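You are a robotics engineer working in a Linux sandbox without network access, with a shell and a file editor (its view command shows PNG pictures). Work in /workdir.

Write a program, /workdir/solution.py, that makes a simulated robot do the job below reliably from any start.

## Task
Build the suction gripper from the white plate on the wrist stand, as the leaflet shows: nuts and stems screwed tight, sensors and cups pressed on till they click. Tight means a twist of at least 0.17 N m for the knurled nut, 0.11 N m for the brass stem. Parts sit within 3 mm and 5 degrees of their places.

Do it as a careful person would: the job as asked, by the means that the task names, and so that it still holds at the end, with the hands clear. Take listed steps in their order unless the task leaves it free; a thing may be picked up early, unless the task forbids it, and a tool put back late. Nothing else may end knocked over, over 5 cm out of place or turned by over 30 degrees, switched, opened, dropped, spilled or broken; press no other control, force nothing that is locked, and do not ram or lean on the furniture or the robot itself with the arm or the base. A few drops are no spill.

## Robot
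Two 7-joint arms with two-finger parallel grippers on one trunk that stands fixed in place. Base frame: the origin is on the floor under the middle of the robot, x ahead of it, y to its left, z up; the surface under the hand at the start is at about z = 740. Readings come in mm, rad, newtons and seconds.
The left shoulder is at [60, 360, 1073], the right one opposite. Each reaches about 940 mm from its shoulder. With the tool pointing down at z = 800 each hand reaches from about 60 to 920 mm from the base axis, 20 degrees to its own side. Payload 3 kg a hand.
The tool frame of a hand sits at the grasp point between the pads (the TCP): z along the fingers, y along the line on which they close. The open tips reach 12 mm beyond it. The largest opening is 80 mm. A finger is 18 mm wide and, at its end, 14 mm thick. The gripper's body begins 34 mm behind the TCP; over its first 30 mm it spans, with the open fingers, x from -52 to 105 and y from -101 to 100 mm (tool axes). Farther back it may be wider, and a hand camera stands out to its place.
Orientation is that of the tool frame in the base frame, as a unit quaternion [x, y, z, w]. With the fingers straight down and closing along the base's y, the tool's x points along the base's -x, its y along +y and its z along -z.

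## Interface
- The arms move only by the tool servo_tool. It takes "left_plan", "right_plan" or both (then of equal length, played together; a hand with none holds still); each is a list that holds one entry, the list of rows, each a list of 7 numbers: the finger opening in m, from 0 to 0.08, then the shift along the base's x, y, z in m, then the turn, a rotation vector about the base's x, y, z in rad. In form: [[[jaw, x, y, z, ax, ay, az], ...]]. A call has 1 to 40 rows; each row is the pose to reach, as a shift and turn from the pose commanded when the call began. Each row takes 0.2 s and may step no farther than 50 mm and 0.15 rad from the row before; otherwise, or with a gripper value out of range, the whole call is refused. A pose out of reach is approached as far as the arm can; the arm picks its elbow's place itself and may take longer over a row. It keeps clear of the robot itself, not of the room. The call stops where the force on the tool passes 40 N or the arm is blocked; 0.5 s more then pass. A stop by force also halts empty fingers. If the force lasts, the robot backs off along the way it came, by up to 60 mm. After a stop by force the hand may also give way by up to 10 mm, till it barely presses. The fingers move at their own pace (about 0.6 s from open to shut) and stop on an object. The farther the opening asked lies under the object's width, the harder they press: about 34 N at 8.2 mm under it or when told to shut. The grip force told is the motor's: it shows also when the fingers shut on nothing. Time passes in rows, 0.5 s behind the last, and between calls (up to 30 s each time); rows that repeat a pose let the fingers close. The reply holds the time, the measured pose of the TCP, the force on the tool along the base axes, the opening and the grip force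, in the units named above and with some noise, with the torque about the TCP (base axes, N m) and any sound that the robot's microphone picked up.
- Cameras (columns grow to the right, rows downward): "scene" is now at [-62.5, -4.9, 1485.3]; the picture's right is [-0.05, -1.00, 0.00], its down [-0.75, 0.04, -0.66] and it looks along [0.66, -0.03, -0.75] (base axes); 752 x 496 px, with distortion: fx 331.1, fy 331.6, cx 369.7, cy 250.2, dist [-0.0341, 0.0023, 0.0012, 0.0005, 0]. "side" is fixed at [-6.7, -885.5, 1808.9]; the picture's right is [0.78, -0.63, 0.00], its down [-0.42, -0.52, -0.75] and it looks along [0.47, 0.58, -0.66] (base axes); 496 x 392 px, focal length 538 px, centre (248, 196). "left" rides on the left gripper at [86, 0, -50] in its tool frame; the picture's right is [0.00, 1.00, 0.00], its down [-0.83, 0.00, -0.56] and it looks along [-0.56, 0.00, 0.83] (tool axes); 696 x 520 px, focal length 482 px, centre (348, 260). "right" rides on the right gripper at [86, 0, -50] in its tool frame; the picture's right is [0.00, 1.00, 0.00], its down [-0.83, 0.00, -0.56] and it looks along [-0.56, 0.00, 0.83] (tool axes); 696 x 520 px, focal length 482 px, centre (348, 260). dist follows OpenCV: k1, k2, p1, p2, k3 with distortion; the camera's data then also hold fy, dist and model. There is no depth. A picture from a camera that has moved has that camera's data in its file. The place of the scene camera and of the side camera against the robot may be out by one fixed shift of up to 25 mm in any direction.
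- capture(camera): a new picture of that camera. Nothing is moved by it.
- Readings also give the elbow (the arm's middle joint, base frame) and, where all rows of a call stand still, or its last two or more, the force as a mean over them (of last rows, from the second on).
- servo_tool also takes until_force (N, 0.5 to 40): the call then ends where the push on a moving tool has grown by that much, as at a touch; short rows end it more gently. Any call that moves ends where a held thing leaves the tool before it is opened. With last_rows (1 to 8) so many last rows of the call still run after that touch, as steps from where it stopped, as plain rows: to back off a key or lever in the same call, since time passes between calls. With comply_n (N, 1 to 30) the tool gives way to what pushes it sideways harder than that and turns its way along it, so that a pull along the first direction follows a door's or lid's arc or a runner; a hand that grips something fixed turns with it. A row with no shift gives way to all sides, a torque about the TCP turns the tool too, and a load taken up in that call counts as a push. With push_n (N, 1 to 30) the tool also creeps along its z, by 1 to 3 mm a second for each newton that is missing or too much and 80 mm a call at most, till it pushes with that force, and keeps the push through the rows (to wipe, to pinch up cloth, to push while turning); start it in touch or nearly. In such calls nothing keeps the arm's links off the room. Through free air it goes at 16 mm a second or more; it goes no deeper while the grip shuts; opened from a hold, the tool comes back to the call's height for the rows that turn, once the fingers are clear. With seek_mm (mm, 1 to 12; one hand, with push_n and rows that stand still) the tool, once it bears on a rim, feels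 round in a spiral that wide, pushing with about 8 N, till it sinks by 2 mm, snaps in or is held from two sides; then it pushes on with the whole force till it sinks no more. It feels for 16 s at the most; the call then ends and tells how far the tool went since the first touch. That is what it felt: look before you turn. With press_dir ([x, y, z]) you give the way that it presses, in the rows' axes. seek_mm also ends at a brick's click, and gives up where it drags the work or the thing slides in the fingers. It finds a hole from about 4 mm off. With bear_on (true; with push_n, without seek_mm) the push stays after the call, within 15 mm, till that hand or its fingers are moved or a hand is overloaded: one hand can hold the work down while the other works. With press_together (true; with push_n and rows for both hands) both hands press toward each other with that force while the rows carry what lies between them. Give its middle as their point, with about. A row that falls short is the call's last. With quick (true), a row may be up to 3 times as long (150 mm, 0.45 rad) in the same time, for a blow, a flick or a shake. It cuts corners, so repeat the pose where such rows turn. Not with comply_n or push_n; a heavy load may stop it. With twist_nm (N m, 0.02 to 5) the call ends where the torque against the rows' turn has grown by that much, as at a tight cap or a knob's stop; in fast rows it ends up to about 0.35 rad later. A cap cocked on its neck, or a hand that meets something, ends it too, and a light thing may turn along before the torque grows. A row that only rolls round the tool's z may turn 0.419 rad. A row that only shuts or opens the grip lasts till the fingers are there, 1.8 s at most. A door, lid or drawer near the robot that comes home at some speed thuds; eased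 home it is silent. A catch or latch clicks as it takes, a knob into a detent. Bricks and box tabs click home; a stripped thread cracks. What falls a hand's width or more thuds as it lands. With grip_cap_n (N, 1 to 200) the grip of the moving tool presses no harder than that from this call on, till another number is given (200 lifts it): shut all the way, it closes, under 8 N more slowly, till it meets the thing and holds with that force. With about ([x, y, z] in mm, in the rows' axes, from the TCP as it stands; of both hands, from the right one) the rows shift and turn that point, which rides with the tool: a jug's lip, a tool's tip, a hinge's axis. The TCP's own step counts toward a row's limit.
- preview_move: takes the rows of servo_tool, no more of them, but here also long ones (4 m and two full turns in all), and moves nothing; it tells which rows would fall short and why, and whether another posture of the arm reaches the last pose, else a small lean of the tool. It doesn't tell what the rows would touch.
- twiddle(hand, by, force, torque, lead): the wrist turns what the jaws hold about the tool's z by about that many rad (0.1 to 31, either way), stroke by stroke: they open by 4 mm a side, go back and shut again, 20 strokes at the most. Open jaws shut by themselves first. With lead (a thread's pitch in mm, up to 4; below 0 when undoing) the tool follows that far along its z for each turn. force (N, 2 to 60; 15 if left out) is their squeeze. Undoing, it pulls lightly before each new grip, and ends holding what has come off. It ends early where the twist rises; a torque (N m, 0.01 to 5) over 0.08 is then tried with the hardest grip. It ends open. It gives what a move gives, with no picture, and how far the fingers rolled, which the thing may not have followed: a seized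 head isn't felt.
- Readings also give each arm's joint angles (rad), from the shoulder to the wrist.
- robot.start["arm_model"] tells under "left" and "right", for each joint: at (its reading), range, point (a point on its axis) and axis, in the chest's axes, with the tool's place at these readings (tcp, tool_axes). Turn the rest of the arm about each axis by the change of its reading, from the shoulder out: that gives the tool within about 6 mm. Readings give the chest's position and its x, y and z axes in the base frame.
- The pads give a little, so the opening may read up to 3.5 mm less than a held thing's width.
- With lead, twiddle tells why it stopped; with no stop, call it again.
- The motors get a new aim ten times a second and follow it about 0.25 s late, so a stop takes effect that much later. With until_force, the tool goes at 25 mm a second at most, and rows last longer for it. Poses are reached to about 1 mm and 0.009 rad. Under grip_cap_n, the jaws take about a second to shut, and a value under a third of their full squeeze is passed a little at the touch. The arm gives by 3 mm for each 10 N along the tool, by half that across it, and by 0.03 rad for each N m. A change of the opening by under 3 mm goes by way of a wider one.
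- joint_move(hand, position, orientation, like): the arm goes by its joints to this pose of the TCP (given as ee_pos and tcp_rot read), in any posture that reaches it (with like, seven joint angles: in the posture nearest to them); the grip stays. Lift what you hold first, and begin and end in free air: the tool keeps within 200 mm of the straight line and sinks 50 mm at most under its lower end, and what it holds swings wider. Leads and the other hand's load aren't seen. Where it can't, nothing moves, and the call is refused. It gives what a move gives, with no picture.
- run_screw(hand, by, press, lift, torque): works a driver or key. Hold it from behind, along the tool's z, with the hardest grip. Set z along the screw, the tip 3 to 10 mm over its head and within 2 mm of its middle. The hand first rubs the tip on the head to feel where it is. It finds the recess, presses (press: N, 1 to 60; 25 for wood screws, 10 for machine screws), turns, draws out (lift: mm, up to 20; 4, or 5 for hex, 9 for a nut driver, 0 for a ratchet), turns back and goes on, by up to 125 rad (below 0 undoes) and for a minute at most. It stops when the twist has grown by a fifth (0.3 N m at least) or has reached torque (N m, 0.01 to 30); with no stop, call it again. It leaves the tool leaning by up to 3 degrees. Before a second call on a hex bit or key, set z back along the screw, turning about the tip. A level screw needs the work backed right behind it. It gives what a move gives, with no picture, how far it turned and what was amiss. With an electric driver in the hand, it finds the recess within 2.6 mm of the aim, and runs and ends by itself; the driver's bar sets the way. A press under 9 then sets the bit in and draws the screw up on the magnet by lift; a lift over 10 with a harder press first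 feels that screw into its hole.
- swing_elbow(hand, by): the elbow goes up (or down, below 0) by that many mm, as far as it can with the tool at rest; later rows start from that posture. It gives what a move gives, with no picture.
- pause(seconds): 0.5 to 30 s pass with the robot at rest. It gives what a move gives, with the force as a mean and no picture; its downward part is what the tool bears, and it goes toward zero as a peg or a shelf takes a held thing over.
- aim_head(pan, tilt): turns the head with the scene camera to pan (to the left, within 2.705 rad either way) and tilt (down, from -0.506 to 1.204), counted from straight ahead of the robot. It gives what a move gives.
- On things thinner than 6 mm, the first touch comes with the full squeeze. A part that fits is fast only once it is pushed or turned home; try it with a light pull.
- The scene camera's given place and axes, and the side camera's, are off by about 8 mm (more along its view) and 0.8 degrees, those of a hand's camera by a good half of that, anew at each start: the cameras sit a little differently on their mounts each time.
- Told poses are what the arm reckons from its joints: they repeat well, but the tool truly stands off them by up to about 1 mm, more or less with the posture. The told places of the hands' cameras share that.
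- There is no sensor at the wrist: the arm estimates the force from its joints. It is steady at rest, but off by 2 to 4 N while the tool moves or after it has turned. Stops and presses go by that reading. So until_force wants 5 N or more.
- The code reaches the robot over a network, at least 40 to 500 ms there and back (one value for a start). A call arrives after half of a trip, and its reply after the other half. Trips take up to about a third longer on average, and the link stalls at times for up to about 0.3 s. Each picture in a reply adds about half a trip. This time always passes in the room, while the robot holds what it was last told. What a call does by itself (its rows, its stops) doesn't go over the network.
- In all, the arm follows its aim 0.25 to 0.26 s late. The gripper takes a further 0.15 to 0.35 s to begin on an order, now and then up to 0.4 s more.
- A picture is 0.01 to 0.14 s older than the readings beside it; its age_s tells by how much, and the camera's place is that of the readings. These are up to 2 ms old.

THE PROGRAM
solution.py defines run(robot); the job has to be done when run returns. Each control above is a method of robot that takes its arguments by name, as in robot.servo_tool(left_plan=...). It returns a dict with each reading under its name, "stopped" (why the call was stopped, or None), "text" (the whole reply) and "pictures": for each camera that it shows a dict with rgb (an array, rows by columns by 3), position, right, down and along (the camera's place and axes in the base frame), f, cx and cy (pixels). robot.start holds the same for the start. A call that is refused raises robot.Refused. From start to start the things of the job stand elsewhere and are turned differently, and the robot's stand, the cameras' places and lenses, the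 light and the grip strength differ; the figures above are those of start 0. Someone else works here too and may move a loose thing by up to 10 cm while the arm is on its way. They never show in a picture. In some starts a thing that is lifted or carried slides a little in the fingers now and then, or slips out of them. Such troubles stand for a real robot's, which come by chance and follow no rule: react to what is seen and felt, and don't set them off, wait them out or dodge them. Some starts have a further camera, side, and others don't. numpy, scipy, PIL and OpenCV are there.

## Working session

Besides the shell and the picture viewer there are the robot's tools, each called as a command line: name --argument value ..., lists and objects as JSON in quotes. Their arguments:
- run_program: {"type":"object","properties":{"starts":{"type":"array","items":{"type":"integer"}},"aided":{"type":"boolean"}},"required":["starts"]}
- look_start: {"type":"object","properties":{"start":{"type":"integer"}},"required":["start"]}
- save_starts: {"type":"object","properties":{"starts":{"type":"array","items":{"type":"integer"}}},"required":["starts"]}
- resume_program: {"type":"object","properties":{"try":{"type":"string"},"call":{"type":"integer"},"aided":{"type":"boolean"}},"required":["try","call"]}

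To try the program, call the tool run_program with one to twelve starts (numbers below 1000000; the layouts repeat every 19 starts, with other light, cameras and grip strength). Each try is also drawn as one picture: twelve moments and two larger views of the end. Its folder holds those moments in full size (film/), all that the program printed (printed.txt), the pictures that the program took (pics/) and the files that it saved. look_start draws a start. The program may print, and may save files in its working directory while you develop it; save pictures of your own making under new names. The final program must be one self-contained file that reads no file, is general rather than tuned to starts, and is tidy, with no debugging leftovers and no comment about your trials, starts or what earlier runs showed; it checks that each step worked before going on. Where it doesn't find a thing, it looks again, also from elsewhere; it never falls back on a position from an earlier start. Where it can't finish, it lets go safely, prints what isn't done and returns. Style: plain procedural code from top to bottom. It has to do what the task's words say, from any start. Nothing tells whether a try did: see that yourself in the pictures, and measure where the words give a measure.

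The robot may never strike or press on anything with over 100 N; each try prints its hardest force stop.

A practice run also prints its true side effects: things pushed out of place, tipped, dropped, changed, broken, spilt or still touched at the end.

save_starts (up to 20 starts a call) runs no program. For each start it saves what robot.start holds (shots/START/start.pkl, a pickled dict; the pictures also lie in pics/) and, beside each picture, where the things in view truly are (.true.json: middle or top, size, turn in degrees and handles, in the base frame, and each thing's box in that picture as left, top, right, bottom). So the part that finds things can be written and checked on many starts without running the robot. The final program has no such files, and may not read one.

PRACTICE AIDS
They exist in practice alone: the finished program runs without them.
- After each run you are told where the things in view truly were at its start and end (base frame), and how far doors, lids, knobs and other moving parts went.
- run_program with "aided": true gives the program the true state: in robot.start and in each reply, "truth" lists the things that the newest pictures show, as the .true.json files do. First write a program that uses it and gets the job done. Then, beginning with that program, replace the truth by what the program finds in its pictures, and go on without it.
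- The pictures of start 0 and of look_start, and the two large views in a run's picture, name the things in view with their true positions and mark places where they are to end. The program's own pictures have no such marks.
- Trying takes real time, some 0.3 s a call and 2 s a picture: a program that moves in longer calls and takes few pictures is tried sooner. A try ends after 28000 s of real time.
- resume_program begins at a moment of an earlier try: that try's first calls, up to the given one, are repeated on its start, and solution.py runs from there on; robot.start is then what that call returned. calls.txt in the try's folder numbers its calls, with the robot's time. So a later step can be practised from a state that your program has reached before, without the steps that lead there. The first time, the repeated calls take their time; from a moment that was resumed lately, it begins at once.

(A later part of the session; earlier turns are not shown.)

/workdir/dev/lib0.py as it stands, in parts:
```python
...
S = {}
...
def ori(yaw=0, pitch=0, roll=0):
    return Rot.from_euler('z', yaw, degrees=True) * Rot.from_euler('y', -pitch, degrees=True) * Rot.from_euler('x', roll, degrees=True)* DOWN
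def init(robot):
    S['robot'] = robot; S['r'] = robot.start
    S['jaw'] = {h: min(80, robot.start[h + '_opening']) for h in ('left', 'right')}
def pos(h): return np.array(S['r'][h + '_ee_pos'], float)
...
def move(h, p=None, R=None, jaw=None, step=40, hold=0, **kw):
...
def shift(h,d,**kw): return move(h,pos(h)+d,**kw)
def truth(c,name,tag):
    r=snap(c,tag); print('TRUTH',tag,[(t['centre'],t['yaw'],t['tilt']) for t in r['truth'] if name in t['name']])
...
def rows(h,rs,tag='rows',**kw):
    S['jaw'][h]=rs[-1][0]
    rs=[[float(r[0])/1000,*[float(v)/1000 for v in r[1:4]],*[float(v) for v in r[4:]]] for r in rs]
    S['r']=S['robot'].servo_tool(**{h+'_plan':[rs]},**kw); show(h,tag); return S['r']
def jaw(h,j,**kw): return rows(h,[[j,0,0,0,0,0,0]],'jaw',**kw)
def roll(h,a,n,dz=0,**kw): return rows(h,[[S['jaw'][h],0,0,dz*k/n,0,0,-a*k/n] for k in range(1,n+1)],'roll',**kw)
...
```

resume_program --try "006_start0" --call 64 --aided true

```text
start 0: the program ran to its end; ended at 226 s after 47 calls; force stops 0; side effects: none; picture: runs/007_start0/film.png
truly, at the start (base frame, mm): spacer block middle [708.0, -378.0, 749.0], turned -37.0 degrees; white tool plate middle [520.0, -100.0, 756.0], turned -90.0 degrees; knurled nut middle [554.0, 322.0, 747.0], turned 35.0 degrees; knurled nut middle [431.0, -103.0, 747.0], turned 70.0 degrees; brass stem middle [588.0, 63.0, 757.0], turned 93.0 degrees; brass stem middle [731.0, 90.0, 757.0], turned -7.0 degrees; brass stem middle [443.0, 230.0, 757.0], turned 15.0 degrees; brass stem middle [769.0, -49.0, 757.0], turned -20.0 degrees; part sensor middle [750.0, -91.0, 762.0], turned -29.0 degrees; part sensor middle [734.0, 355.0, 762.0], turned -154.0 degrees; suction cup middle [644.0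, -272.0, 755.0], turned -127.0 degrees; suction cup middle [514.0, -337.0, 755.0], turned 83.0 degrees; suction cup middle [754.0, -200.0, 755.0], turned -4.0 degrees; suction cup middle [796.0, -465.0, 755.0], turned -170.0 degrees; stem holder middle [640.0, 205.0, 748.0], turned -90.0 degrees; plate rest middle [520.0, -100.0, 746.0], turned -90.0 degrees
truly, at the end (base frame, mm): spacer block middle [661.0, -100.0, 799.0], turned -90.0 degrees; white tool plate middle [660.0, -100.0, 812.0], turned -90.0 degrees; knurled nut middle [554.0, 322.0, 747.0], turned 35.0 degrees; knurled nut middle [660.0, -126.0, 826.0], turned 129.0 degrees; brass stem middle [588.0, 63.0, 757.0], turned 93.0 degrees; brass stem middle [731.0, 90.0, 757.0], turned -7.0 degrees; brass stem middle [443.0, 230.0, 757.0], turned 15.0 degrees; brass stem middle [769.0, -49.0, 757.0], turned -20.0 degrees; part sensor middle [750.0, -91.0, 762.0], turned -29.0 degrees; part sensor middle [734.0, 355.0, 762.0], turned -154.0 degrees; suction cup middle [644.0, -272.0, 755.0], turned -127.0 degrees; suction cup middle [514.0, -337.0, 755.0], turned 83.0 degrees; suction cup middle [754.0, -200.0, 755.0], turned -4.0 degrees; suction cup middle [796.0, -465.0, 755.0], turned -170.0 degrees; plate rest middle [520.0, -100.0, 746.0], turned -90.0 degrees; leaflet middle [932.0, -144.0, 873.0], turned -79.0 degrees
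 the commanded pose is now the measured one'] []
pause t 197.9 right [660.4, -125.7, 830.5] [-0.36 -0.2  54.  ] F [-1.4, -0.4, 0.7] T [-0.19, -0.22, 0.23] open 22.4 34.4 [] []
jaw t 199.2 right [660.4, -125.7, 830.5] [-0.36 -0.2  54.  ] F [-1.2, -0.8, 0.6] T [-0.13, -0.19, 0.24] open 32.5 0.0 [] []
TRUTH t200_0.3 [([554.0, 322.0, 747.0], 35.0, 0), ([660.0, -126.0, 826.0], -127.0, 0)]
roll t 200.6 right [660.2, -125.3, 830.9] [-0.41  0.08 88.87] F [-0.5, 1.8, 0.0] T [-0.28, -0.21, 0.08] open 32.5 0.0 [] []
jaw t 201.9 right [660.2, -126.0, 830.8] [-0.24 -0.41 88.54] F [-0.2, 2.0, 0.0] T [-0.32, 0.14, 0.1] open 23.3 34.5 [] []
roll t 205.6 right [660.2, -125.9, 830.7] [-0.21 -0.15 54.  ] F [-0.6, -0.9, 3.2] T [-0.03, -0.2, 0.14] open 23.3 33.8 [] []
pause t 206.8 right [660.2, -125.9, 830.7] [-0.21 -0.15 54.  ] F [-0.7, -0.9, 3.1] T [-0.04, -0.21, 0.13] open 23.3 33.7 [] []
jaw t 208.1 right [660.2, -125.9, 830.7] [-0.21 -0.15 54.  ] F [-0.8, -1.0, 3.4] T [0.02, -0.19, 0.15] open 32.3 0.0 [] []
TRUTH t200_0.5 [([554.0, 322.0, 747.0], 35.0, 0), ([660.0, -126.0, 826.0], -162.0, 0)]
roll t 209.5 right [660.0, -125.3, 831.2] [-0.4  -0.25 89.03] F [0.5, -1.6, -0.2] T [0.14, -0.04, 0.05] open 32.3 0.0 [] []
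jaw t 210.6 right [660.1, -125.5, 831.0] [-0.24 -0.08 88.54] F [0.2, -1.9, 0.0] T [0.18, -0.06, 0.09] open 24.0 33.8 [] []
roll t 214.3 right [660.3, -125.6, 830.9] [-0.31 -0.1  54.1 ] F [0.6, -1.7, 2.3] T [0.11, 0.04, 0.09] open 24.0 34.3 [] []
pause t 215.5 right [660.3, -125.6, 830.9] [-0.31 -0.1  54.1 ] F [0.4, -1.7, 2.4] T [0.14, 0.05, 0.11] open 24.0 33.8 [] []
jaw t 216.8 right [660.3, -125.6, 830.9] [-0.31 -0.1  54.1 ] F [0.8, -1.7, 2.3] T [0.22, 0.08, 0.16] open 32.0 0.0 [] []
TRUTH t200_0.8 [([554.0, 322.0, 747.0], 35.0, 0), ([660.0, -126.0, 826.0], 164.0, 0)]
roll t 218.3 right [660.6, -125.3, 831.3] [-0.48 -0.33 88.79] F [0.0, 3.2, 2.5] T [-0.2, -0.11, -0.03] open 32.0 0.1 [] []
jaw t 219.4 right [660.1, -125.2, 831.0] [-0.4  -0.25 88.54] F [-1.5, 3.3, 2.0] T [-0.29, 0.08, 0.01] open 23.6 34.4 [] []
roll t 223.1 right [660.5, -125.3, 830.9] [-0.31 -0.36 54.26] F [-1.4, -4.5, 0.4] T [0.3, -0.18, 0.09] open 23.6 34.3 [] []
pause t 224.2 right [660.5, -125.3, 830.9] [-0.31 -0.36 54.26] F [-1.5, -4.3, 0.6] T [0.32, -0.19, 0.06] open 23.6 34.4 [] []
jaw t 225.5 right [660.5, -125.3, 830.9] [-0.31 -0.36 54.26] F [-2.1, -4.1, 0.1] T [0.29, -0.2, 0.06] open 31.6 0.0 [] []
TRUTH t200_1.5 [([554.0, 322.0, 747.0], 35.0, 0), ([660.0, -126.0, 826.0], 129.0, 0)]
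```

```bash
cd /workdir; ls runs; cut -c1-260 runs/007*/printed.txt | sed 's/(\[554.0, 322.0, 747.0\], 35.0, 0), //; s/ right / /; s/\[\] \[\]//'
```

```text
003_start0
004_start0
005_start0
006_start0
007_start0
d0.01 t 157.7 [660.5, -126.1, 840.3] [-0.35  0.57 -0.46] F [0.4, -2.1, 0.6] T [0.23, 0.1, -0.14] open 37.6 0.0 
d-0.01 t 158.6 [660.5, -126.1, 840.3] [-0.35  0.57 -0.46] F [0.5, -2.0, 0.7] T [0.2, 0.09, -0.13] open 37.6 0.1 
d0.1 t 159.5 [660.5, -126.1, 840.3] [-0.35  0.57 -0.46] F [0.4, -2.1, 0.5] T [0.22, 0.1, -0.16] open 37.6 0.0 
d-0.1 t 160.4 [660.5, -126.1, 840.3] [-0.35  0.57 -0.46] F [0.4, -2.1, 0.6] T [0.2, 0.1, -0.14] open 37.6 0.3 
d0.3 t 161.3 [660.5, -126.1, 840.3] [-0.35  0.57 -0.46] F [0.4, -2.2, 0.5] T [0.21, 0.13, -0.12] open 37.6 0.0 
d-0.3 t 162.2 [660.5, -126.1, 840.3] [-0.35  0.57 -0.46] F [0.5, -2.3, 0.7] T [0.23, 0.08, -0.14] open 37.6 0.1 
d1 t 163.1 [661.5, -125.9, 840.4] [-0.35  0.57 -0.46] F [-0.1, -2.6, 0.2] T [0.21, -0.03, -0.09] open 37.6 0.1 
d-1 t 164.0 [660.0, -126.2, 840.1] [-0.35  0.57 -0.46] F [0.5, -3.6, -0.9] T [0.39, 0.0, -0.22] open 37.6 0.1 
d3 t 164.9 [663.3, -126.0, 840.3] [-0.35  0.57 -0.46] F [-1.2, -1.8, -2.0] T [0.12, -0.06, -0.11] open 37.6 0.0 
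d-3 t 165.8 [660.2, -126.0, 840.1] [-0.35  0.57 -0.46] F [0.2, -1.8, -1.5] T [0.08, -0.05, -0.06] open 37.6 0.1 
move t 166.7 [660.1, -126.0, 830.8] [-0.34  0.11 -0.  ] F [0.8, -2.3, -0.7] T [0.37, 0.22, -0.09] open 37.6 0.0 
[2.269, -4.538] [0.387, 0.616, -0.016, 1.84, 0.009, 0.689, 0.367]
roll t 169.3 [660.0, -126.5, 831.3] [   0.08    0.33 -153.76] F [1.3, 5.9, -5.4] T [-0.54, 0.38, -0.35] open 37.6 0.1 
[5.76, -0.873] [-0.225, 0.747, 0.651, 1.817, -0.62, 0.785, -2.848]
jaw t 171.2 [659.7, -126.1, 830.8] [  -0.03    0.36 -153.99] F [1.7, 5.8, -5.0] T [-0.42, 0.43, -0.4] open 24.3 13.1 
roll t 174.3 [660.3, -125.7, 830.4] [-0.15 -0.07 40.6 ] F [-2.4, -3.2, 2.3] T [0.29, -0.48, 0.19] open 24.3 13.2 ['stopped in row 8 (right hand): the torque grew by the amount asked; the commanded pose is now the measured one'] []
[0.248, 0.621, 0.131, 1.843, -0.124, 0.684, -0.257]
pause t 175.5 [660.3, -125.7, 830.4] [-0.15 -0.07 40.6 ] F [-2.6, -3.6, 2.3] T [0.28, -0.53, 0.19] open 24.3 13.0 
jaw t 177.2 [660.3, -125.8, 830.3] [-0.15 -0.07 40.6 ] F [-2.1, -4.1, 2.1] T [0.32, -0.42, 0.17] open 32.3 0.0 
TRUTH n0 [([660.0, -126.0, 827.0], -76.0, 0)]
roll t 178.6 [660.1, -125.3, 830.5] [-0.34  0.12 75.05] F [-0.6, -1.5, 3.5] T [0.2, -0.29, 0.07] open 32.3 0.0 
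jaw t 180.1 [660.3, -125.6, 830.4] [-0.37 -0.29 74.73] F [-0.9, -3.4, 2.6] T [0.26, -0.21, 0.01] open 24.1 12.2 
roll t 184.8 [660.5, -125.7, 830.3] [-0.2  -0.41 52.72] F [0.9, -2.4, -0.1] T [0.2, 0.13, 0.25] open 24.1 12.7 ['stopped in row 11 (right hand): the torque grew by the amount asked; the commanded pose is now the measured one'] []
pause t 186.0 [660.5, -125.7, 830.3] [-0.2  -0.41 52.72] F [1.0, -2.7, 0.0] T [0.23, 0.12, 0.25] open 24.1 13.1 
jaw t 187.8 [660.5, -125.8, 830.3] [-0.2  -0.41 52.72] F [1.2, -2.5, 0.0] T [0.16, 0.16, 0.27] open 34.2 0.0 
TRUTH t15_0.3 [([660.0, -126.0, 827.0], -98.0, 0)]
roll t 189.2 [660.1, -125.5, 830.7] [-0.4  -0.09 87.81] F [0.2, -0.7, -1.9] T [0.24, 0.04, 0.07] open 32.5 0.0 
jaw t 190.5 [660.2, -125.6, 830.6] [-0.4  -0.09 87.41] F [0.3, -0.5, -1.3] T [0.18, 0.11, -0.03] open 22.8 33.5 
roll t 196.7 [660.4, -125.7, 830.5] [-0.36 -0.2  54.  ] F [-1.4, -0.7, 0.5] T [-0.14, -0.25, 0.27] open 22.4 34.3 ['stopped in row 15 (right hand): the torque grew by the amount asked; the commanded pose is now the measured one'] []
pause t 197.9 [660.4, -125.7, 830.5] [-0.36 -0.2  54.  ] F [-1.4, -0.4, 0.7] T [-0.19, -0.22, 0.23] open 22.4 34.4 
jaw t 199.2 [660.4, -125.7, 830.5] [-0.36 -0.2  54.  ] F [-1.2, -0.8, 0.6] T [-0.13, -0.19, 0.24] open 32.5 0.0 
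TRUTH t200_0.3 [([660.0, -126.0, 826.0], -127.0, 0)]
roll t 200.6 [660.2, -125.3, 830.9] [-0.41  0.08 88.87] F [-0.5, 1.8, 0.0] T [-0.28, -0.21, 0.08] open 32.5 0.0 
jaw t 201.9 [660.2, -126.0, 830.8] [-0.24 -0.41 88.54] F [-0.2, 2.0, 0.0] T [-0.32, 0.14, 0.1] open 23.3 34.5 
roll t 205.6 [660.2, -125.9, 830.7] [-0.21 -0.15 54.  ] F [-0.6, -0.9, 3.2] T [-0.03, -0.2, 0.14] open 23.3 33.8 
pause t 206.8 [660.2, -125.9, 830.7] [-0.21 -0.15 54.  ] F [-0.7, -0.9, 3.1] T [-0.04, -0.21, 0.13] open 23.3 33.7 
jaw t 208.1 [660.2, -125.9, 830.7] [-0.21 -0.15 54.  ] F [-0.8, -1.0, 3.4] T [0.02, -0.19, 0.15] open 32.3 0.0 
TRUTH t200_0.5 [([660.0, -126.0, 826.0], -162.0, 0)]
roll t 209.5 [660.0, -125.3, 831.2] [-0.4  -0.25 89.03] F [0.5, -1.6, -0.2] T [0.14, -0.04, 0.05] open 32.3 0.0 
jaw t 210.6 [660.1, -125.5, 831.0] [-0.24 -0.08 88.54] F [0.2, -1.9, 0.0] T [0.18, -0.06, 0.09] open 24.0 33.8 
roll t 214.3 [660.3, -125.6, 830.9] [-0.31 -0.1  54.1 ] F [0.6, -1.7, 2.3] T [0.11, 0.04, 0.09] open 24.0 34.3 
pause t 215.5 [660.3, -125.6, 830.9] [-0.31 -0.1  54.1 ] F [0.4, -1.7, 2.4] T [0.14, 0.05, 0.11] open 24.0 33.8 
jaw t 216.8 [660.3, -125.6, 830.9] [-0.31 -0.1  54.1 ] F [0.8, -1.7, 2.3] T [0.22, 0.08, 0.16] open 32.0 0.0 
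TRUTH t200_0.8 [([660.0, -126.0, 826.0], 164.0, 0)]
roll t 218.3 [660.6, -125.3, 831.3] [-0.48 -0.33 88.79] F [0.0, 3.2, 2.5] T [-0.2, -0.11, -0.03] open 32.0 0.1 
jaw t 219.4 [660.1, -125.2, 831.0] [-0.4  -0.25 88.54] F [-1.5, 3.3, 2.0] T [-0.29, 0.08, 0.01] open 23.6 34.4 
roll t 223.1 [660.5, -125.3, 830.9] [-0.31 -0.36 54.26] F [-1.4, -4.5, 0.4] T [0.3, -0.18, 0.09] open 23.6 34.3 
pause t 224.2 [660.5, -125.3, 830.9] [-0.31 -0.36 54.26] F [-1.5, -4.3, 0.6] T [0.32, -0.19, 0.06] open 23.6 34.4 
jaw t 225.5 [660.5, -125.3, 830.9] [-0.31 -0.36 54.26] F [-2.1, -4.1, 0.1] T [0.29, -0.2, 0.06] open 31.6 0.0 
TRUTH t200_1.5 [([660.0, -126.0, 826.0], 129.0, 0)]
```

```bash
cd /workdir; cat dev/lib0.py > solution.py; cat >> solution.py <<'EOF'
def T(h): return S['r'][h+'_ft_torque'][2]
def screw(h,name,w,cap,steps):
    for i in range(9):
        jaw(h,0,grip_cap_n=cap)
        r=roll(h,5.4,13,-1,twist_nm=1.2); t=T(h)
        jaw(h,w); t-=T(h); print('HELD',t)
        truth(h,name,f'{name}{i}')
        if t>0.09 or r['stopped']: break
        roll(h,-5.4,13,1)
    roll(h,-2.5,6)
    for cap,a in steps:
        jaw(h,0,grip_cap_n=cap)
        r=roll(h,a,2,0); t=T(h)
        jaw(h,w); print('HELD',cap,a,t-T(h))
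        truth(h,name,f't{name}{cap}_{a}')
def run(robot):
    init(robot); h='right'
    move(h,[660.3,-125.8,831],ori(0))
    roll(h,-3.6,9)
    screw(h,'nut',32,8,[(15,.2),(22,.2),(200,.2)])
    shift(h,[0,0,60]); move(h,[514.7,-336.5,890],ori(0),jaw=60)
    h='left'; R=ori(15)
    move(h,[443,230,820],R,jaw=40); move(h,[443,230,790],R); move(h,[443,230,762],R)
    jaw(h,0); shift(h,[0,0,100]); truth(h,'stem','stem_held')
    move(h,[660,65,860],ori(0)); move(h,[660,65,842],ori(0)); truth(h,'stem','stem_above')
    shift(h,[0,0,-12],until_force=8); truth(h,'stem','stem_on')
    rows(h,[[0,0,0,0,0,0,0]]*3,push_n=8); truth(h,'stem','stem_push')
    roll(h,3.6,9,-.8); jaw(h,30); roll(h,-5.4,13); truth(h,'stem','stem_first')
    move(h,[pos(h)[0],pos(h)[1],832])
    screw(h,'stem',30,8,[(12,.2),(16,.2)])
    shift(h,[0,0,60])
    R=ori(0)
    move(h,[734,355,890],R,jaw=40); move(h,[734,355,810],R); move(h,[734,355,772],R)
    jaw(h,0,grip_cap_n=200); shift(h,[0,0,110]); truth(h,'sensor','sens_held')
    R=ori(-90)
    move(h,[660,25,885],R); move(h,[660,25,852],R); truth(h,'sensor','sens_above')
    shift(h,[0,0,-16],until_force=8); truth(h,'sensor','sens_on')
    for f in (10,18,26):
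        rows(h,[[0,0,0,0,0,0,0]]*5,push_n=f); truth(h,'sensor',f'sens_push{f}')
    jaw(h,30); shift(h,[0,0,60]); move(h,[500,400,950],ori(0))
    h='right'; R=ori(0)
    move(h,[514.7,-336.5,800],R); move(h,[514.7,-336.5,763],R)
    jaw(h,0,grip_cap_n=200); shift(h,[0,0,140]); truth(h,'cup','cup_held')
    R=ori(90)
    move(h,[660.6,65.5,900],R); move(h,[660.6,65.5,870],R); truth(h,'cup','cup_above')
    shift(h,[0,0,-18],until_force=8); truth(h,'cup','cup_on')
    for f in (10,18,26):
        rows(h,[[0,0,0,0,0,0,0]]*5,push_n=f); truth(h,'cup',f'cup_push{f}')
    rows(h,[[0,0,0,3,0,0,0]]); jaw(h,55); shift(h,[0,0,60]); truth(h,'cup',f'cup_end')
EOF
```

```text
(no output)
```

resume_program --try "006_start0" --call 64 --aided true

```text
start 0: the program ran to its end; ended at 463 s after 175 calls; force stops 1, the hardest at 40 N; side effects: none; picture: runs/008_start0/film.png
truly, at the start (base frame, mm): spacer block middle [708.0, -378.0, 749.0], turned -37.0 degrees; white tool plate middle [520.0, -100.0, 756.0], turned -90.0 degrees; knurled nut middle [554.0, 322.0, 747.0], turned 35.0 degrees; knurled nut middle [431.0, -103.0, 747.0], turned 70.0 degrees; brass stem middle [588.0, 63.0, 757.0], turned 93.0 degrees; brass stem middle [731.0, 90.0, 757.0], turned -7.0 degrees; brass stem middle [443.0, 230.0, 757.0], turned 15.0 degrees; brass stem middle [769.0, -49.0, 757.0], turned -20.0 degrees; part sensor middle [750.0, -91.0, 762.0], turned -29.0 degrees; part sensor middle [734.0, 355.0, 762.0], turned -154.0 degrees; suction cup middle [644.0, -272.0, 755.0], turned -127.0 degrees; suction cup middle [514.0, -337.0, 755.0], turned 83.0 degrees; suction cup middle [754.0, -200.0, 755.0], turned -4.0 degrees; suction cup middle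 [796.0, -465.0, 755.0], turned -170.0 degrees; stem holder middle [640.0, 205.0, 748.0], turned -90.0 degrees; plate rest middle [520.0, -100.0, 746.0], turned -90.0 degrees
truly, at the end (base frame, mm): spacer block middle [660.0, -100.0, 799.0], turned -90.0 degrees; white tool plate middle [660.0, -100.0, 812.0], turned -90.0 degrees; knurled nut middle [554.0, 322.0, 747.0], turned 35.0 degrees; knurled nut middle [660.0, -126.0, 823.0], turned -58.0 degrees; brass stem middle [588.0, 63.0, 757.0], turned 93.0 degrees; brass stem middle [731.0, 90.0, 757.0], turned -7.0 degrees; brass stem middle [660.0, 65.0, 826.0], turned 0.0 degrees; brass stem middle [769.0, -49.0, 757.0], turned -20.0 degrees; part sensor middle [750.0, -91.0, 762.0], turned -29.0 degrees; part sensor middle [660.0, 25.0, 828.0], turned 115.0 degrees; suction cup middle [644.0, -272.0, 755.0], turned -127.0 degrees; suction cup middle [514.0, -337.0, 755.0], turned 83.0 degrees; suction cup middle [754.0, -200.0, 755.0], turned -4.0 degrees; suction cup middle [796.0, -465.0, 755.0], turned -170.0 degrees; stem holder middle [640.0, 205.0, 748.0], turned -90.0 degrees; plate rest middle [520.0, -100.0, 746.0], turned -90.0 degrees
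1, 1.5] T [0.25, -0.05, 0.03] open 0.0 24.1 ['stops so far: 1, the hardest at 40 N'] []
move t 450.3 right [659.9, 65.9, 870.4] [-0.41 -0.08 90.16] F [-0.3, -1.1, 1.4] T [-0.09, 0.04, 0.23] open 0.0 24.0 ['stops so far: 1, the hardest at 40 N'] []
TRUTH cup_above [([644.0, -272.0, 755.0], -127.0, 0), ([514.0, -337.0, 755.0], 83.0, 0), ([754.0, -200.0, 755.0], -4.0, 0), ([796.0, -465.0, 755.0], -170.0, 0)]
move t 452.3 right [660.4, 65.7, 855.6] [-0.24 -0.08 90.16] F [-0.6, -1.4, 0.3] T [0.17, -0.12, -0.06] open 0.0 23.5 ['stops so far: 1, the hardest at 40 N', "stopped in row 1 (right hand): the force on the tool changed by as much as was asked; the commanded pose now lies on the row's line, as far along as the tool got"] []
TRUTH cup_on [([644.0, -272.0, 755.0], -127.0, 0), ([514.0, -337.0, 755.0], 83.0, 0), ([754.0, -200.0, 755.0], -4.0, 0), ([796.0, -465.0, 755.0], -170.0, 0)]
rows t 454.3 right [660.4, 65.7, 855.5] [-0.41 -0.24 90.16] F [-2.2, -3.1, 9.1] T [0.1, -0.09, -0.07] open 0.0 24.0 ['stops so far: 1, the hardest at 40 N'] []
TRUTH cup_push10 [([644.0, -272.0, 755.0], -127.0, 0), ([514.0, -337.0, 755.0], 83.0, 0), ([754.0, -200.0, 755.0], -4.0, 0), ([796.0, -465.0, 755.0], -170.0, 0)]
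rows t 456.3 right [660.7, 65.8, 855.5] [-0.49 -0.32 90.16] F [-4.1, -5.6, 17.7] T [0.05, 0.04, -0.06] open 0.0 24.2 ['stops so far: 1, the hardest at 40 N'] []
TRUTH cup_push18 [([644.0, -272.0, 755.0], -127.0, 0), ([514.0, -337.0, 755.0], 83.0, 0), ([754.0, -200.0, 755.0], -4.0, 0), ([796.0, -465.0, 755.0], -170.0, 0)]
rows t 458.4 right [660.9, 65.8, 855.4] [-0.49 -0.32 90.08] F [-7.1, -8.3, 26.9] T [0.04, 0.15, -0.16] open 0.0 23.5 ['stops so far: 1, the hardest at 40 N'] []
TRUTH cup_push26 [([644.0, -272.0, 755.0], -127.0, 0), ([514.0, -337.0, 755.0], 83.0, 0), ([754.0, -200.0, 755.0], -4.0, 0), ([796.0, -465.0, 755.0], -170.0, 0)]
rows t 459.6 right [660.7, 65.5, 855.5] [-0.65 -0.32 90.08] F [-2.9, -6.3, 21.1] T [0.13, 0.14, -0.08] open 0.0 24.0 ['stops so far: 1, the hardest at 40 N'] []
jaw t 461.6 right [661.2, 65.3, 855.4] [-0.49 -0.32 90.08] F [1.2, -0.7, -0.4] T [-0.04, 0.16, -0.09] open 55.1 0.0 ['stops so far: 1, the hardest at 40 N'] []
move t 462.7 right [660.4, 64.6, 904.1] [-0.32 -0.16 90.16] F [0.8, -0.9, -0.7] T [0.2, 0.07, -0.18] open 55.1 0.1 ['stops so far: 1, the hardest at 40 N'] []
TRUTH cup_end [([644.0, -272.0, 755.0], -127.0, 0), ([514.0, -337.0, 755.0], 83.0, 0), ([754.0, -200.0, 755.0], -4.0, 0), ([796.0, -465.0, 755.0], -170.0, 0)]
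```

```bash
cd /workdir; python3 - <<'EOF'
import re
for l in open('runs/008_start0/printed.txt'):
    l=l.strip()
    if l.startswith('TRUTH'):
        a,b,c=l.split(' ',2); print('  TRUTH',b,[t for t in eval(c) if t[0][2]>790]); continue
    if l.startswith('move') and 'stopped' not in l: continue
    l=re.sub(r'; the commanded pose[^\]]*','',l).replace(' right','').replace(' left','').replace('[] []','').replace(',','')
    l=re.sub(r'\[ *-?[\d.]+ +-?[\d.]+ +(-?[\d.]+) *\] F',r'\1 F',l); l=re.sub(r'T \[\S+ \S+ (\S+)\]',r'T \1',l)
    print(l[:200])
EOF
```

```text
roll t 160.3 [660.0 -126.1 830.6] -153.65 F [1.9 4.4 -4.5] T -0.32 open 37.6 0.0 
jaw t 162.2 [660.3 -125.9 831.0] -154.12 F [2.8 2.3 -4.4] T -0.31 open 24.5 6.5 
roll t 165.5 [660.3 -126.0 830.0] -103.81 F [-5.3 -8.2 7.5] T 0.49 open 24.5 6.8 
jaw t 166.6 [660.4 -126.1 830.1] -103.4 F [-5.4 -9.0 7.4] T 0.47 open 32.5 0.1 
HELD 0.020000000000000018
  TRUTH nut0 [([660.0, -126.0, 826.0], 141.0, 0)]
roll t 170.2 [660.7 -126.1 830.4] -153.65 F [-1.7 2.8 1.0] T -0.14 open 32.5 0.0 
jaw t 172.1 [660.0 -126.0 830.6] -153.87 F [-1.4 2.8 1.9] T 0.03 open 24.5 9.8 
roll t 175.4 [660.0 -126.1 829.6] -103.81 F [-3.8 -11.7 7.2] T 0.47 open 24.5 9.9 
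jaw t 176.5 [660.0 -126.1 829.7] -103.49 F [-2.9 -12.0 7.4] T 0.49 open 32.3 0.1 
HELD -0.020000000000000018
  TRUTH nut1 [([660.0, -126.0, 825.0], -167.0, 0)]
roll t 180.3 [660.1 -125.5 830.5] -153.87 F [1.8 -0.8 -1.6] T -0.02 open 32.3 0.1 
jaw t 182.0 [660.2 -125.8 830.4] -154.12 F [2.2 -0.8 -2.0] T -0.16 open 24.1 9.9 
roll t 185.7 [660.2 -125.6 829.5] -103.65 F [-4.7 -11.0 9.0] T 0.61 open 22.8 5.3 
jaw t 186.9 [660.2 -125.6 829.6] -103.49 F [-4.0 -11.8 9.1] T 0.61 open 31.6 0.1 
HELD 0.0
  TRUTH nut2 [([660.0, -126.0, 824.0], -103.0, 0)]
roll t 190.6 [659.5 -125.4 831.2] -153.29 F [0.1 -0.3 0.9] T -0.05 open 31.6 0.1 
jaw t 192.3 [659.5 -126.4 831.1] -153.65 F [-0.3 -0.9 0.5] T 0.11 open 23.3 9.5 
roll t 195.6 [659.9 -126.8 830.2] -103.97 F [-8.4 -11.3 7.9] T 0.43 open 24.1 12.1 
jaw t 197.0 [660.2 -126.1 829.6] -103.07 F [-6.8 -9.9 6.4] T 0.61 open 31.6 0.0 
HELD -0.18
  TRUTH nut3 [([660.0, -126.0, 823.0], -46.0, 0)]
roll t 200.6 [659.7 -126.0 830.9] -153.65 F [-1.1 -0.5 -1.0] T -0.1 open 31.6 0.0 
jaw t 202.1 [660.1 -125.9 831.2] -154.12 F [-0.7 -1.1 -0.8] T -0.04 open 24.5 6.6 
roll t 206.5 [660.2 -125.9 830.5] -103.24 F [-4.7 -12.0 10.0] T 0.71 open 23.1 7.4 
jaw t 208.7 [660.1 -125.8 830.6] -103.24 F [-3.8 -11.6 9.6] T 0.65 open 32.1 0.1 
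HELD 0.05999999999999994
  TRUTH nut4 [([660.0, -126.0, 823.0], -55.0, 0)]
roll t 212.3 [660.0 -125.6 831.1] -153.29 F [1.1 0.1 0.8] T -0.01 open 32.1 0.0 
jaw t 214.0 [660.1 -126.0 831.0] -154.12 F [1.3 0.7 0.7] T 0.04 open 23.6 9.5 
roll t 217.9 [660.1 -126.3 830.8] -103.4 F [-9.7 -10.9 10.3] T 0.61 open 22.8 6.2 
jaw t 219.2 [660.1 -126.6 829.2] -103.4 F [-8.2 -10.1 8.2] T 0.58 open 31.6 0.1 
HELD 0.030000000000000027
  TRUTH nut5 [([660.0, -126.0, 823.0], -58.0, 0)]
roll t 222.8 [659.9 -126.0 830.6] -153.29 F [-1.8 -1.6 0.8] T 0.0 open 31.6 0.1 
jaw t 224.5 [660.0 -126.0 830.5] -153.98 F [-1.1 -2.2 1.1] T 0.06 open 23.3 9.1 
roll t 228.3 [660.0 -126.1 830.5] -103.32 F [-4.5 -10.6 9.3] T 0.45 open 22.8 6.3 
jaw t 229.6 [660.1 -126.3 829.6] -103.32 F [-4.8 -10.8 6.3] T 0.47 open 31.6 0.1 
HELD -0.019999999999999962
  TRUTH nut6 [([660.0, -126.0, 823.0], -59.0, 0)]
roll t 233.2 [659.6 -125.6 831.4] -153.29 F [0.0 3.2 -0.8] T -0.12 open 31.6 0.1 
jaw t 234.9 [659.5 -126.4 831.2] -153.98 F [-0.3 1.8 -1.6] T -0.04 open 23.1 9.6 
roll t 239.2 [660.5 -125.5 830.4] -103.4 F [-4.7 -9.1 9.6] T 0.68 open 22.8 6.2 
jaw t 240.5 [660.5 -125.6 830.4] -103.4 F [-5.3 -9.1 9.5] T 0.66 open 31.8 0.0 
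HELD 0.020000000000000018
  TRUTH nut7 [([660.0, -126.0, 823.0], -60.0, 0)]
roll t 244.1 [659.9 -125.8 830.9] -153.4 F [-0.3 0.5 1.9] T 0.07 open 31.8 0.1 
jaw t 245.8 [660.1 -126.0 830.8] -153.76 F [0.1 0.0 2.0] T 0.04 open 23.1 9.7 
roll t 250.0 [660.1 -126.1 830.5] -103.4 F [-6.3 -12.5 9.0] T 0.47 open 22.8 5.6 
jaw t 251.3 [660.0 -126.1 829.5] -103.24 F [-6.2 -11.8 5.9] T 0.52 open 31.8 0.0 
HELD -0.050000000000000044
  TRUTH nut8 [([660.0, -126.0, 823.0], -60.0, 0)]
roll t 254.9 [659.5 -125.8 830.8] -153.51 F [-1.0 -0.9 -0.6] T 0.01 open 31.8 0.1 
roll t 256.9 [659.5 -126.3 831.3] -91.21 F [0.1 -3.4 -0.8] T 0.19 open 31.8 0.0 
jaw t 258.4 [660.2 -126.4 831.0] -91.3 F [1.1 -3.3 -0.9] T 0.13 open 24.0 12.5 
roll t 260.0 [660.3 -125.4 831.1] -102.66 F [0.5 -1.8 0.9] T 0.16 open 22.6 13.1 
jaw t 261.3 [660.3 -125.4 831.2] -102.66 F [0.3 -1.6 1.2] T 0.16 open 31.6 0.1 
HELD 15 0.2 0.0
  TRUTH tnut15_0.2 [([660.0, -126.0, 823.0], -60.0, 0)]
jaw t 263.3 [660.3 -125.4 831.2] -102.91 F [1.1 -2.0 2.2] T 0.08 open 22.4 19.0 
roll t 264.4 [660.2 -125.9 831.2] -113.67 F [1.3 -0.8 -0.4] T 0.52 open 23.3 22.6 
jaw t 266.0 [660.2 -125.9 831.2] -114.24 F [0.4 -1.0 0.6] T 0.21 open 32.3 0.0 
HELD 22 0.2 0.31000000000000005
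  TRUTH tnut22_0.2 [([660.0, -126.0, 823.0], -60.0, 0)]
jaw t 267.6 [660.2 -125.9 831.2] -114.24 F [0.3 -1.2 0.5] T 0.16 open 23.1 33.9 
roll t 268.7 [660.3 -126.0 831.0] -125.23 F [0.4 -2.0 -0.4] T 0.43 open 23.8 34.1 
jaw t 270.0 [660.3 -126.0 831.0] -125.49 F [0.1 -2.1 -0.7] T 0.22 open 31.8 0.1 
HELD 200 0.2 0.21
  TRUTH tnut200_0.2 [([660.0, -126.0, 823.0], -60.0, 0)]
jaw t 279.6 [443.2 229.2 762.1] 15.06 F [-0.7 -0.9 2.2] T -0.05 open 18.4 33.7 
  TRUTH stem_held [([443.0, 229.0, 858.0], 15.0, 0)]
  TRUTH stem_above [([660.0, 65.0, 837.0], 0.0, 1)]
move t 286.2 [661.4 65.1 833.6] 0.23 F [4.0 -2.0 -0.9] T 0.01 open 18.4 33.7 ["stopped in row 1 (left hand): the force on the tool changed by as much as was asked] []
  TRUTH stem_on [([661.0, 65.0, 829.0], 0.0, 0)]
rows t 287.8 [661.3 65.1 833.6] 0.23 F [2.1 -0.2 9.2] T 0.0 open 18.4 34.1 
  TRUTH stem_push [([661.0, 65.0, 829.0], 0.0, 0)]
roll t 290.6 [660.8 65.2 832.7] 154.23 F [4.0 2.2 12.0] T -0.23 open 18.4 33.6 
jaw t 293.2 [660.9 65.2 832.7] 154.23 F [4.5 0.2 -0.4] T -0.21 open 30.3 0.0 
roll t 295.0 [660.7 66.0 828.3] -111.19 F [3.8 0.9 -0.4] T -0.25 open 30.3 0.1 ['stops so far: 1 the hardest at 40 N' 'stopped in row 6 (left hand): the force on the tool passed its limit at 40 N (the
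  TRUTH stem_first [([661.0, 65.0, 828.0], 154.0, 0)]
jaw t 298.1 [661.1 65.7 832.8] -111.35 F [2.5 0.9 1.1] T -0.23 open 21.4 8.7 ['stops so far: 1 the hardest at 40 N'] []
roll t 301.5 [658.5 65.1 832.3] 87.73 F [-6.1 -0.5 2.8] T 0.08 open 18.9 6.3 ['stops so far: 1 the hardest at 40 N'] []
jaw t 303.2 [658.6 65.1 832.3] 87.57 F [-0.4 -0.8 0.3] T 0.09 open 29.8 0.1 ['stops so far: 1 the hardest at 40 N'] []
HELD -0.009999999999999995
  TRUTH stem0 [([659.0, 65.0, 828.0], -32.0, 0)]
roll t 306.9 [661.5 66.5 832.7] 38.03 F [-3.8 -1.8 0.6] T 0.2 open 29.8 0.0 ['stops so far: 1 the hardest at 40 N'] []
jaw t 308.6 [661.2 66.4 832.6] 37.7 F [-4.2 0.2 2.2] T 0.25 open 20.2 7.8 ['stops so far: 1 the hardest at 40 N'] []
roll t 311.9 [659.6 65.9 832.3] 87.49 F [-0.3 2.7 -1.2] T -0.11 open 18.9 9.8 ['stops so far: 1 the hardest at 40 N'] []
jaw t 313.6 [659.6 65.9 832.4] 87.41 F [2.3 1.6 -1.9] T -0.12 open 29.8 0.1 ['stops so far: 1 the hardest at 40 N'] []
HELD 0.009999999999999995
  TRUTH stem1 [([660.0, 65.0, 827.0], 28.0, 0)]
roll t 317.2 [660.7 66.2 833.2] 37.7 F [-1.2 2.5 -0.4] T 0.04 open 29.8 0.0 ['stops so far: 1 the hardest at 40 N'] []
jaw t 319.1 [660.6 66.0 833.0] 37.34 F [-1.3 1.6 0.5] T 0.06 open 20.1 7.5 ['stops so far: 1 the hardest at 40 N'] []
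roll t 322.4 [659.9 66.0 832.2] 87.49 F [1.2 -0.6 0.3] T -0.29 open 18.9 9.5 ['stops so far: 1 the hardest at 40 N'] []
jaw t 323.7 [660.7 65.8 832.2] 88.38 F [4.4 -1.7 0.1] T -0.31 open 29.8 0.0 ['stops so far: 1 the hardest at 40 N'] []
HELD 0.020000000000000018
  TRUTH stem2 [([660.0, 65.0, 826.0], 88.0, 0)]
roll t 327.3 [660.7 66.3 833.2] 37.7 F [1.8 -0.8 -2.0] T 0.02 open 29.8 0.0 ['stops so far: 1 the hardest at 40 N'] []
jaw t 329.2 [661.0 65.9 833.0] 37.56 F [2.1 -2.1 -1.2] T 0.0 open 19.9 5.4 ['stops so far: 1 the hardest at 40 N'] []
roll t 332.7 [659.2 65.6 832.5] 87.73 F [-1.8 0.3 0.3] T -0.16 open 21.1 14.4 ['stops so far: 1 the hardest at 40 N'] []
jaw t 334.4 [659.2 65.6 832.5] 87.49 F [3.7 1.1 0.0] T -0.18 open 30.4 0.1 ['stops so far: 1 the hardest at 40 N'] []
HELD 0.01999999999999999
  TRUTH stem3 [([660.0, 65.0, 826.0], 0.0, 0)]
roll t 338.0 [661.0 65.6 833.1] 37.81 F [-0.8 0.7 0.4] T -0.06 open 30.4 0.0 ['stops so far: 1 the hardest at 40 N'] []
jaw t 339.7 [660.6 65.9 833.2] 37.45 F [-0.1 1.2 0.4] T -0.03 open 21.2 9.0 ['stops so far: 1 the hardest at 40 N'] []
roll t 343.5 [658.9 64.9 832.0] 87.89 F [-0.7 -2.4 1.3] T -0.13 open 21.4 8.2 ['stops so far: 1 the hardest at 40 N'] []
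jaw t 346.2 [659.0 65.1 832.0] 87.73 F [4.6 -0.2 0.2] T -0.14 open 30.4 0.0 ['stops so far: 1 the hardest at 40 N'] []
HELD 0.010000000000000009
  TRUTH stem4 [([659.0, 65.0, 826.0], 1.0, 0)]
roll t 349.8 [660.6 66.1 833.4] 37.81 F [0.8 -0.7 -1.1] T -0.07 open 30.4 0.0 ['stops so far: 1 the hardest at 40 N'] []
jaw t 351.5 [660.5 66.1 832.7] 37.45 F [0.8 -1.9 -1.2] T 0.01 open 21.2 9.2 ['stops so far: 1 the hardest at 40 N'] []
roll t 354.9 [658.5 63.7 832.4] 87.41 F [-2.5 0.2 3.9] T -0.13 open 21.1 14.9 ['stops so far: 1 the hardest at 40 N'] []
jaw t 356.6 [658.6 63.7 832.4] 87.25 F [3.0 2.0 1.2] T -0.14 open 30.4 0.0 ['stops so far: 1 the hardest at 40 N'] []
HELD 0.010000000000000009
  TRUTH stem5 [([659.0, 65.0, 826.0], 1.0, 0)]
roll t 360.2 [660.5 65.8 833.4] 37.7 F [-1.6 -0.6 0.8] T -0.14 open 30.4 0.1 ['stops so far: 1 the hardest at 40 N'] []
jaw t 362.1 [660.1 66.2 832.7] 37.56 F [-0.7 -0.4 1.4] T -0.06 open 21.2 9.1 ['stops so far: 1 the hardest at 40 N'] []
roll t 366.0 [659.0 64.8 832.3] 87.57 F [-1.9 -0.1 1.5] T -0.14 open 21.4 7.2 ['stops so far: 1 the hardest at 40 N'] []
jaw t 368.3 [659.1 65.0 832.3] 87.24 F [3.1 3.2 -2.2] T -0.14 open 30.4 0.1 ['stops so far: 1 the hardest at 40 N'] []
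HELD 0.0
  TRUTH stem6 [([659.0, 65.0, 826.0], 1.0, 0)]
roll t 371.9 [660.4 66.4 832.6] 38.03 F [0.4 1.0 0.1] T 0.02 open 30.4 0.1 ['stops so far: 1 the hardest at 40 N'] []
jaw t 373.8 [660.5 66.3 832.6] 37.45 F [0.3 1.0 -0.9] T 0.05 open 21.2 8.6 ['stops so far: 1 the hardest at 40 N'] []
roll t 377.7 [658.8 64.2 832.1] 87.57 F [-3.0 -2.4 1.6] T -0.29 open 21.2 9.1 ['stops so far: 1 the hardest at 40 N'] []
jaw t 379.2 [658.8 64.3 832.2] 87.57 F [1.9 0.7 -0.1] T -0.24 open 30.3 0.0 ['stops so far: 1 the hardest at 40 N'] []
HELD -0.04999999999999999
  TRUTH stem7 [([659.0, 65.0, 826.0], 1.0, 0)]
roll t 382.9 [660.6 65.7 832.4] 37.92 F [-1.0 0.2 -0.3] T 0.02 open 30.3 0.0 ['stops so far: 1 the hardest at 40 N'] []
jaw t 384.6 [660.5 66.7 832.9] 37.56 F [-1.3 0.4 0.2] T 0.02 open 21.2 8.7 ['stops so far: 1 the hardest at 40 N'] []
roll t 388.1 [658.8 64.9 832.2] 87.41 F [-1.0 1.1 3.9] T -0.22 open 21.1 14.5 ['stops so far: 1 the hardest at 40 N'] []
jaw t 390.2 [658.9 64.8 832.2] 87.25 F [3.9 1.0 0.5] T -0.2 open 30.4 0.1 ['stops so far: 1 the hardest at 40 N'] []
HELD -0.01999999999999999
  TRUTH stem8 [([659.0, 65.0, 826.0], 1.0, 0)]
roll t 393.8 [661.3 65.6 833.1] 38.07 F [0.6 -0.6 1.2] T 0.06 open 30.4 0.0 ['stops so far: 1 the hardest at 40 N'] []
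roll t 397.9 [660.5 65.7 832.2] 129.59 F [-0.7 2.2 2.2] T 0.12 open 30.4 0.1 ['stops so far: 1 the hardest at 40 N'] []
jaw t 399.8 [659.6 65.0 832.0] 129.18 F [-5.5 0.0 0.2] T 0.04 open 19.9 9.8 ['stops so far: 1 the hardest at 40 N'] []
roll t 401.4 [660.3 64.1 832.0] 117.99 F [-0.2 -6.2 -0.6] T 0.28 open 19.0 10.3 ['stops so far: 1 the hardest at 40 N'] []
jaw t 403.9 [660.1 63.0 833.0] 118.15 F [-0.1 -1.4 0.1] T 0.12 open 29.9 0.0 ['stops so far: 1 the hardest at 40 N'] []
HELD 12 0.2 0.16000000000000003
  TRUTH tstem12_0.2 [([659.0, 65.0, 826.0], 0.0, 0)]
jaw t 405.9 [660.4 63.3 833.0] 118.15 F [0.7 -1.3 -0.1] T 0.12 open 18.5 16.3 ['stops so far: 1 the hardest at 40 N'] []
roll t 407.5 [659.7 64.6 833.0] 106.67 F [-2.7 -1.9 1.1] T 0.35 open 20.2 17.3 ['stops so far: 1 the hardest at 40 N'] []
jaw t 408.8 [661.0 65.7 833.0] 106.67 F [-0.6 -0.1 1.3] T 0.06 open 30.3 0.1 ['stops so far: 1 the hardest at 40 N'] []
HELD 16 0.2 0.29
  TRUTH tstem16_0.2 [([659.0, 65.0, 826.0], 0.0, 0)]
jaw t 419.0 [734.0 354.6 771.9] 0. F [0.6 -0.7 0.7] T -0.15 open 15.0 33.7 ['stops so far: 1 the hardest at 40 N'] []
  TRUTH sens_held [([733.0, 354.0, 873.0], -154.0, 0)]
  TRUTH sens_above [([660.0, 24.0, 842.0], 116.0, 0)]
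move t 426.3 [660.2 24.9 845.3] -90.32 F [-0.9 0.6 -0.2] T -0.03 open 15.0 33.8 ['stops so far: 1 the hardest at 40 N' "stopped in row 1 (left hand): the force on the tool changed by as much as was as
  TRUTH sens_on [([660.0, 25.0, 836.0], 116.0, 0)]
rows t 428.3 [659.9 25.3 837.0] -90.4 F [-3.2 3.1 8.9] T -0.05 open 14.8 33.9 ['heard: snap' 'stops so far: 1 the hardest at 40 N'] []
  TRUTH sens_push10 [([660.0, 25.0, 828.0], 116.0, 0)]
rows t 430.3 [660.0 25.3 837.0] -90.4 F [-6.0 4.4 16.6] T -0.07 open 14.8 33.9 ['stops so far: 1 the hardest at 40 N'] []
  TRUTH sens_push18 [([660.0, 25.0, 828.0], 116.0, 0)]
rows t 432.3 [660.0 25.1 835.3] -90.4 F [-10.2 4.7 24.3] T -0.07 open 14.8 33.6 ['stops so far: 1 the hardest at 40 N'] []
  TRUTH sens_push26 [([660.0, 25.0, 828.0], 116.0, 0)]
jaw t 434.8 [659.9 25.1 835.3] -90.4 F [-0.5 -1.5 -1.0] T -0.02 open 29.8 0.1 ['stops so far: 1 the hardest at 40 N'] []
jaw t 442.3 [619.2 -186.9 890.2] -90.4 F [-0.4 -3.9 0.9] T 0.2 open 0.0 23.4 ['stops so far: 1 the hardest at 40 N'] []
  TRUTH cup_held []
  TRUTH cup_above []
move t 452.3 [660.4 65.7 855.6] 90.16 F [-0.6 -1.4 0.3] T -0.06 open 0.0 23.5 ['stops so far: 1 the hardest at 40 N' "stopped in row 1 (right hand): the force on the tool changed by as much as was ask
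  TRUTH cup_on []
rows t 454.3 [660.4 65.7 855.5] 90.16 F [-2.2 -3.1 9.1] T -0.07 open 0.0 24.0 ['stops so far: 1 the hardest at 40 N'] []
  TRUTH cup_push10 []
rows t 456.3 [660.7 65.8 855.5] 90.16 F [-4.1 -5.6 17.7] T -0.06 open 0.0 24.2 ['stops so far: 1 the hardest at 40 N'] []
  TRUTH cup_push18 []
rows t 458.4 [660.9 65.8 855.4] 90.08 F [-7.1 -8.3 26.9] T -0.16 open 0.0 23.5 ['stops so far: 1 the hardest at 40 N'] []
  TRUTH cup_push26 []
rows t 459.6 [660.7 65.5 855.5] 90.08 F [-2.9 -6.3 21.1] T -0.08 open 0.0 24.0 ['stops so far: 1 the hardest at 40 N'] []
jaw t 461.6 [661.2 65.3 855.4] 90.08 F [1.2 -0.7 -0.4] T -0.09 open 55.1 0.0 ['stops so far: 1 the hardest at 40 N'] []
  TRUTH cup_end []
```

```bash
cd /workdir; grep -m1 -o "stopped in row 6.*" runs/008_start0/printed.txt | cut -c1-500; grep "^move.*right" runs/008_start0/printed.txt | sed -n 3,5p | cut -c1-420; cat dev/lib0.py > solution.py; cat >> solution.py <<'EOF'
def shot(h,name):
    r=S['robot'].capture(camera=h); r['reading']={k:v for k,v in S['r'].items() if k!='pictures'}
    pickle.dump(r,open(name+'.pkl','wb'))
def run(robot):
    init(robot)
    pl=[t for t in robot.start['truth'] if 'white' in t['name']][0]
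    for h,s in (('left',1),('right',-1)): move(h,[380,560*s,1040])
    for h,s in (('left',1),('right',-1)):
        for i,(x,y) in enumerate([(445,420),(585,420),(715,420),(700,150),(585,150),(445,150)]):
            move(h,[x,y*s,1100],ori(0,-12),step=49); shot(h,f'sv_{h}{i}')
        c=np.array(pl['centre'])
        for i,(yaw,z) in enumerate([(0,930),(-90,900),(0,860),(90,900)]):
            move(h,[c[0],c[1]+55*s,z],ori(-s*yaw),step=49); shot(h,f'cal_{h}{i}')
        if s>0: move(h,[380,560*s,1040],ori(),step=49)
def show(*a): pass
EOF
```

```text
stopped in row 6 (left hand): the force on the tool passed its limit at 40 N (the readings are from after the stop); the commanded pose is now the measured one'] []
move t 273.1 right [619.2, -185.4, 891.0] [  0.08   0.08 -90.32] F [0.1, -3.8, 0.9] T [0.28, 0.02, 0.23] open 59.8 0.0 [] []
move t 439.9 right [619.3, -187.1, 889.9] [  0.     0.16 -90.  ] F [-0.9, -2.7, 0.4] T [0.33, -0.08, 0.13] open 59.8 0.0 ['stops so far: 1, the hardest at 40 N'] []
move t 440.8 right [619.2, -187.0, 890.1] [  0.   0. -90.] F [-1.1, -2.4, 0.6] T [0.33, -0.1, 0.2] open 59.8 0.1 ['stops so far: 1, the hardest at 40 N'] []
```

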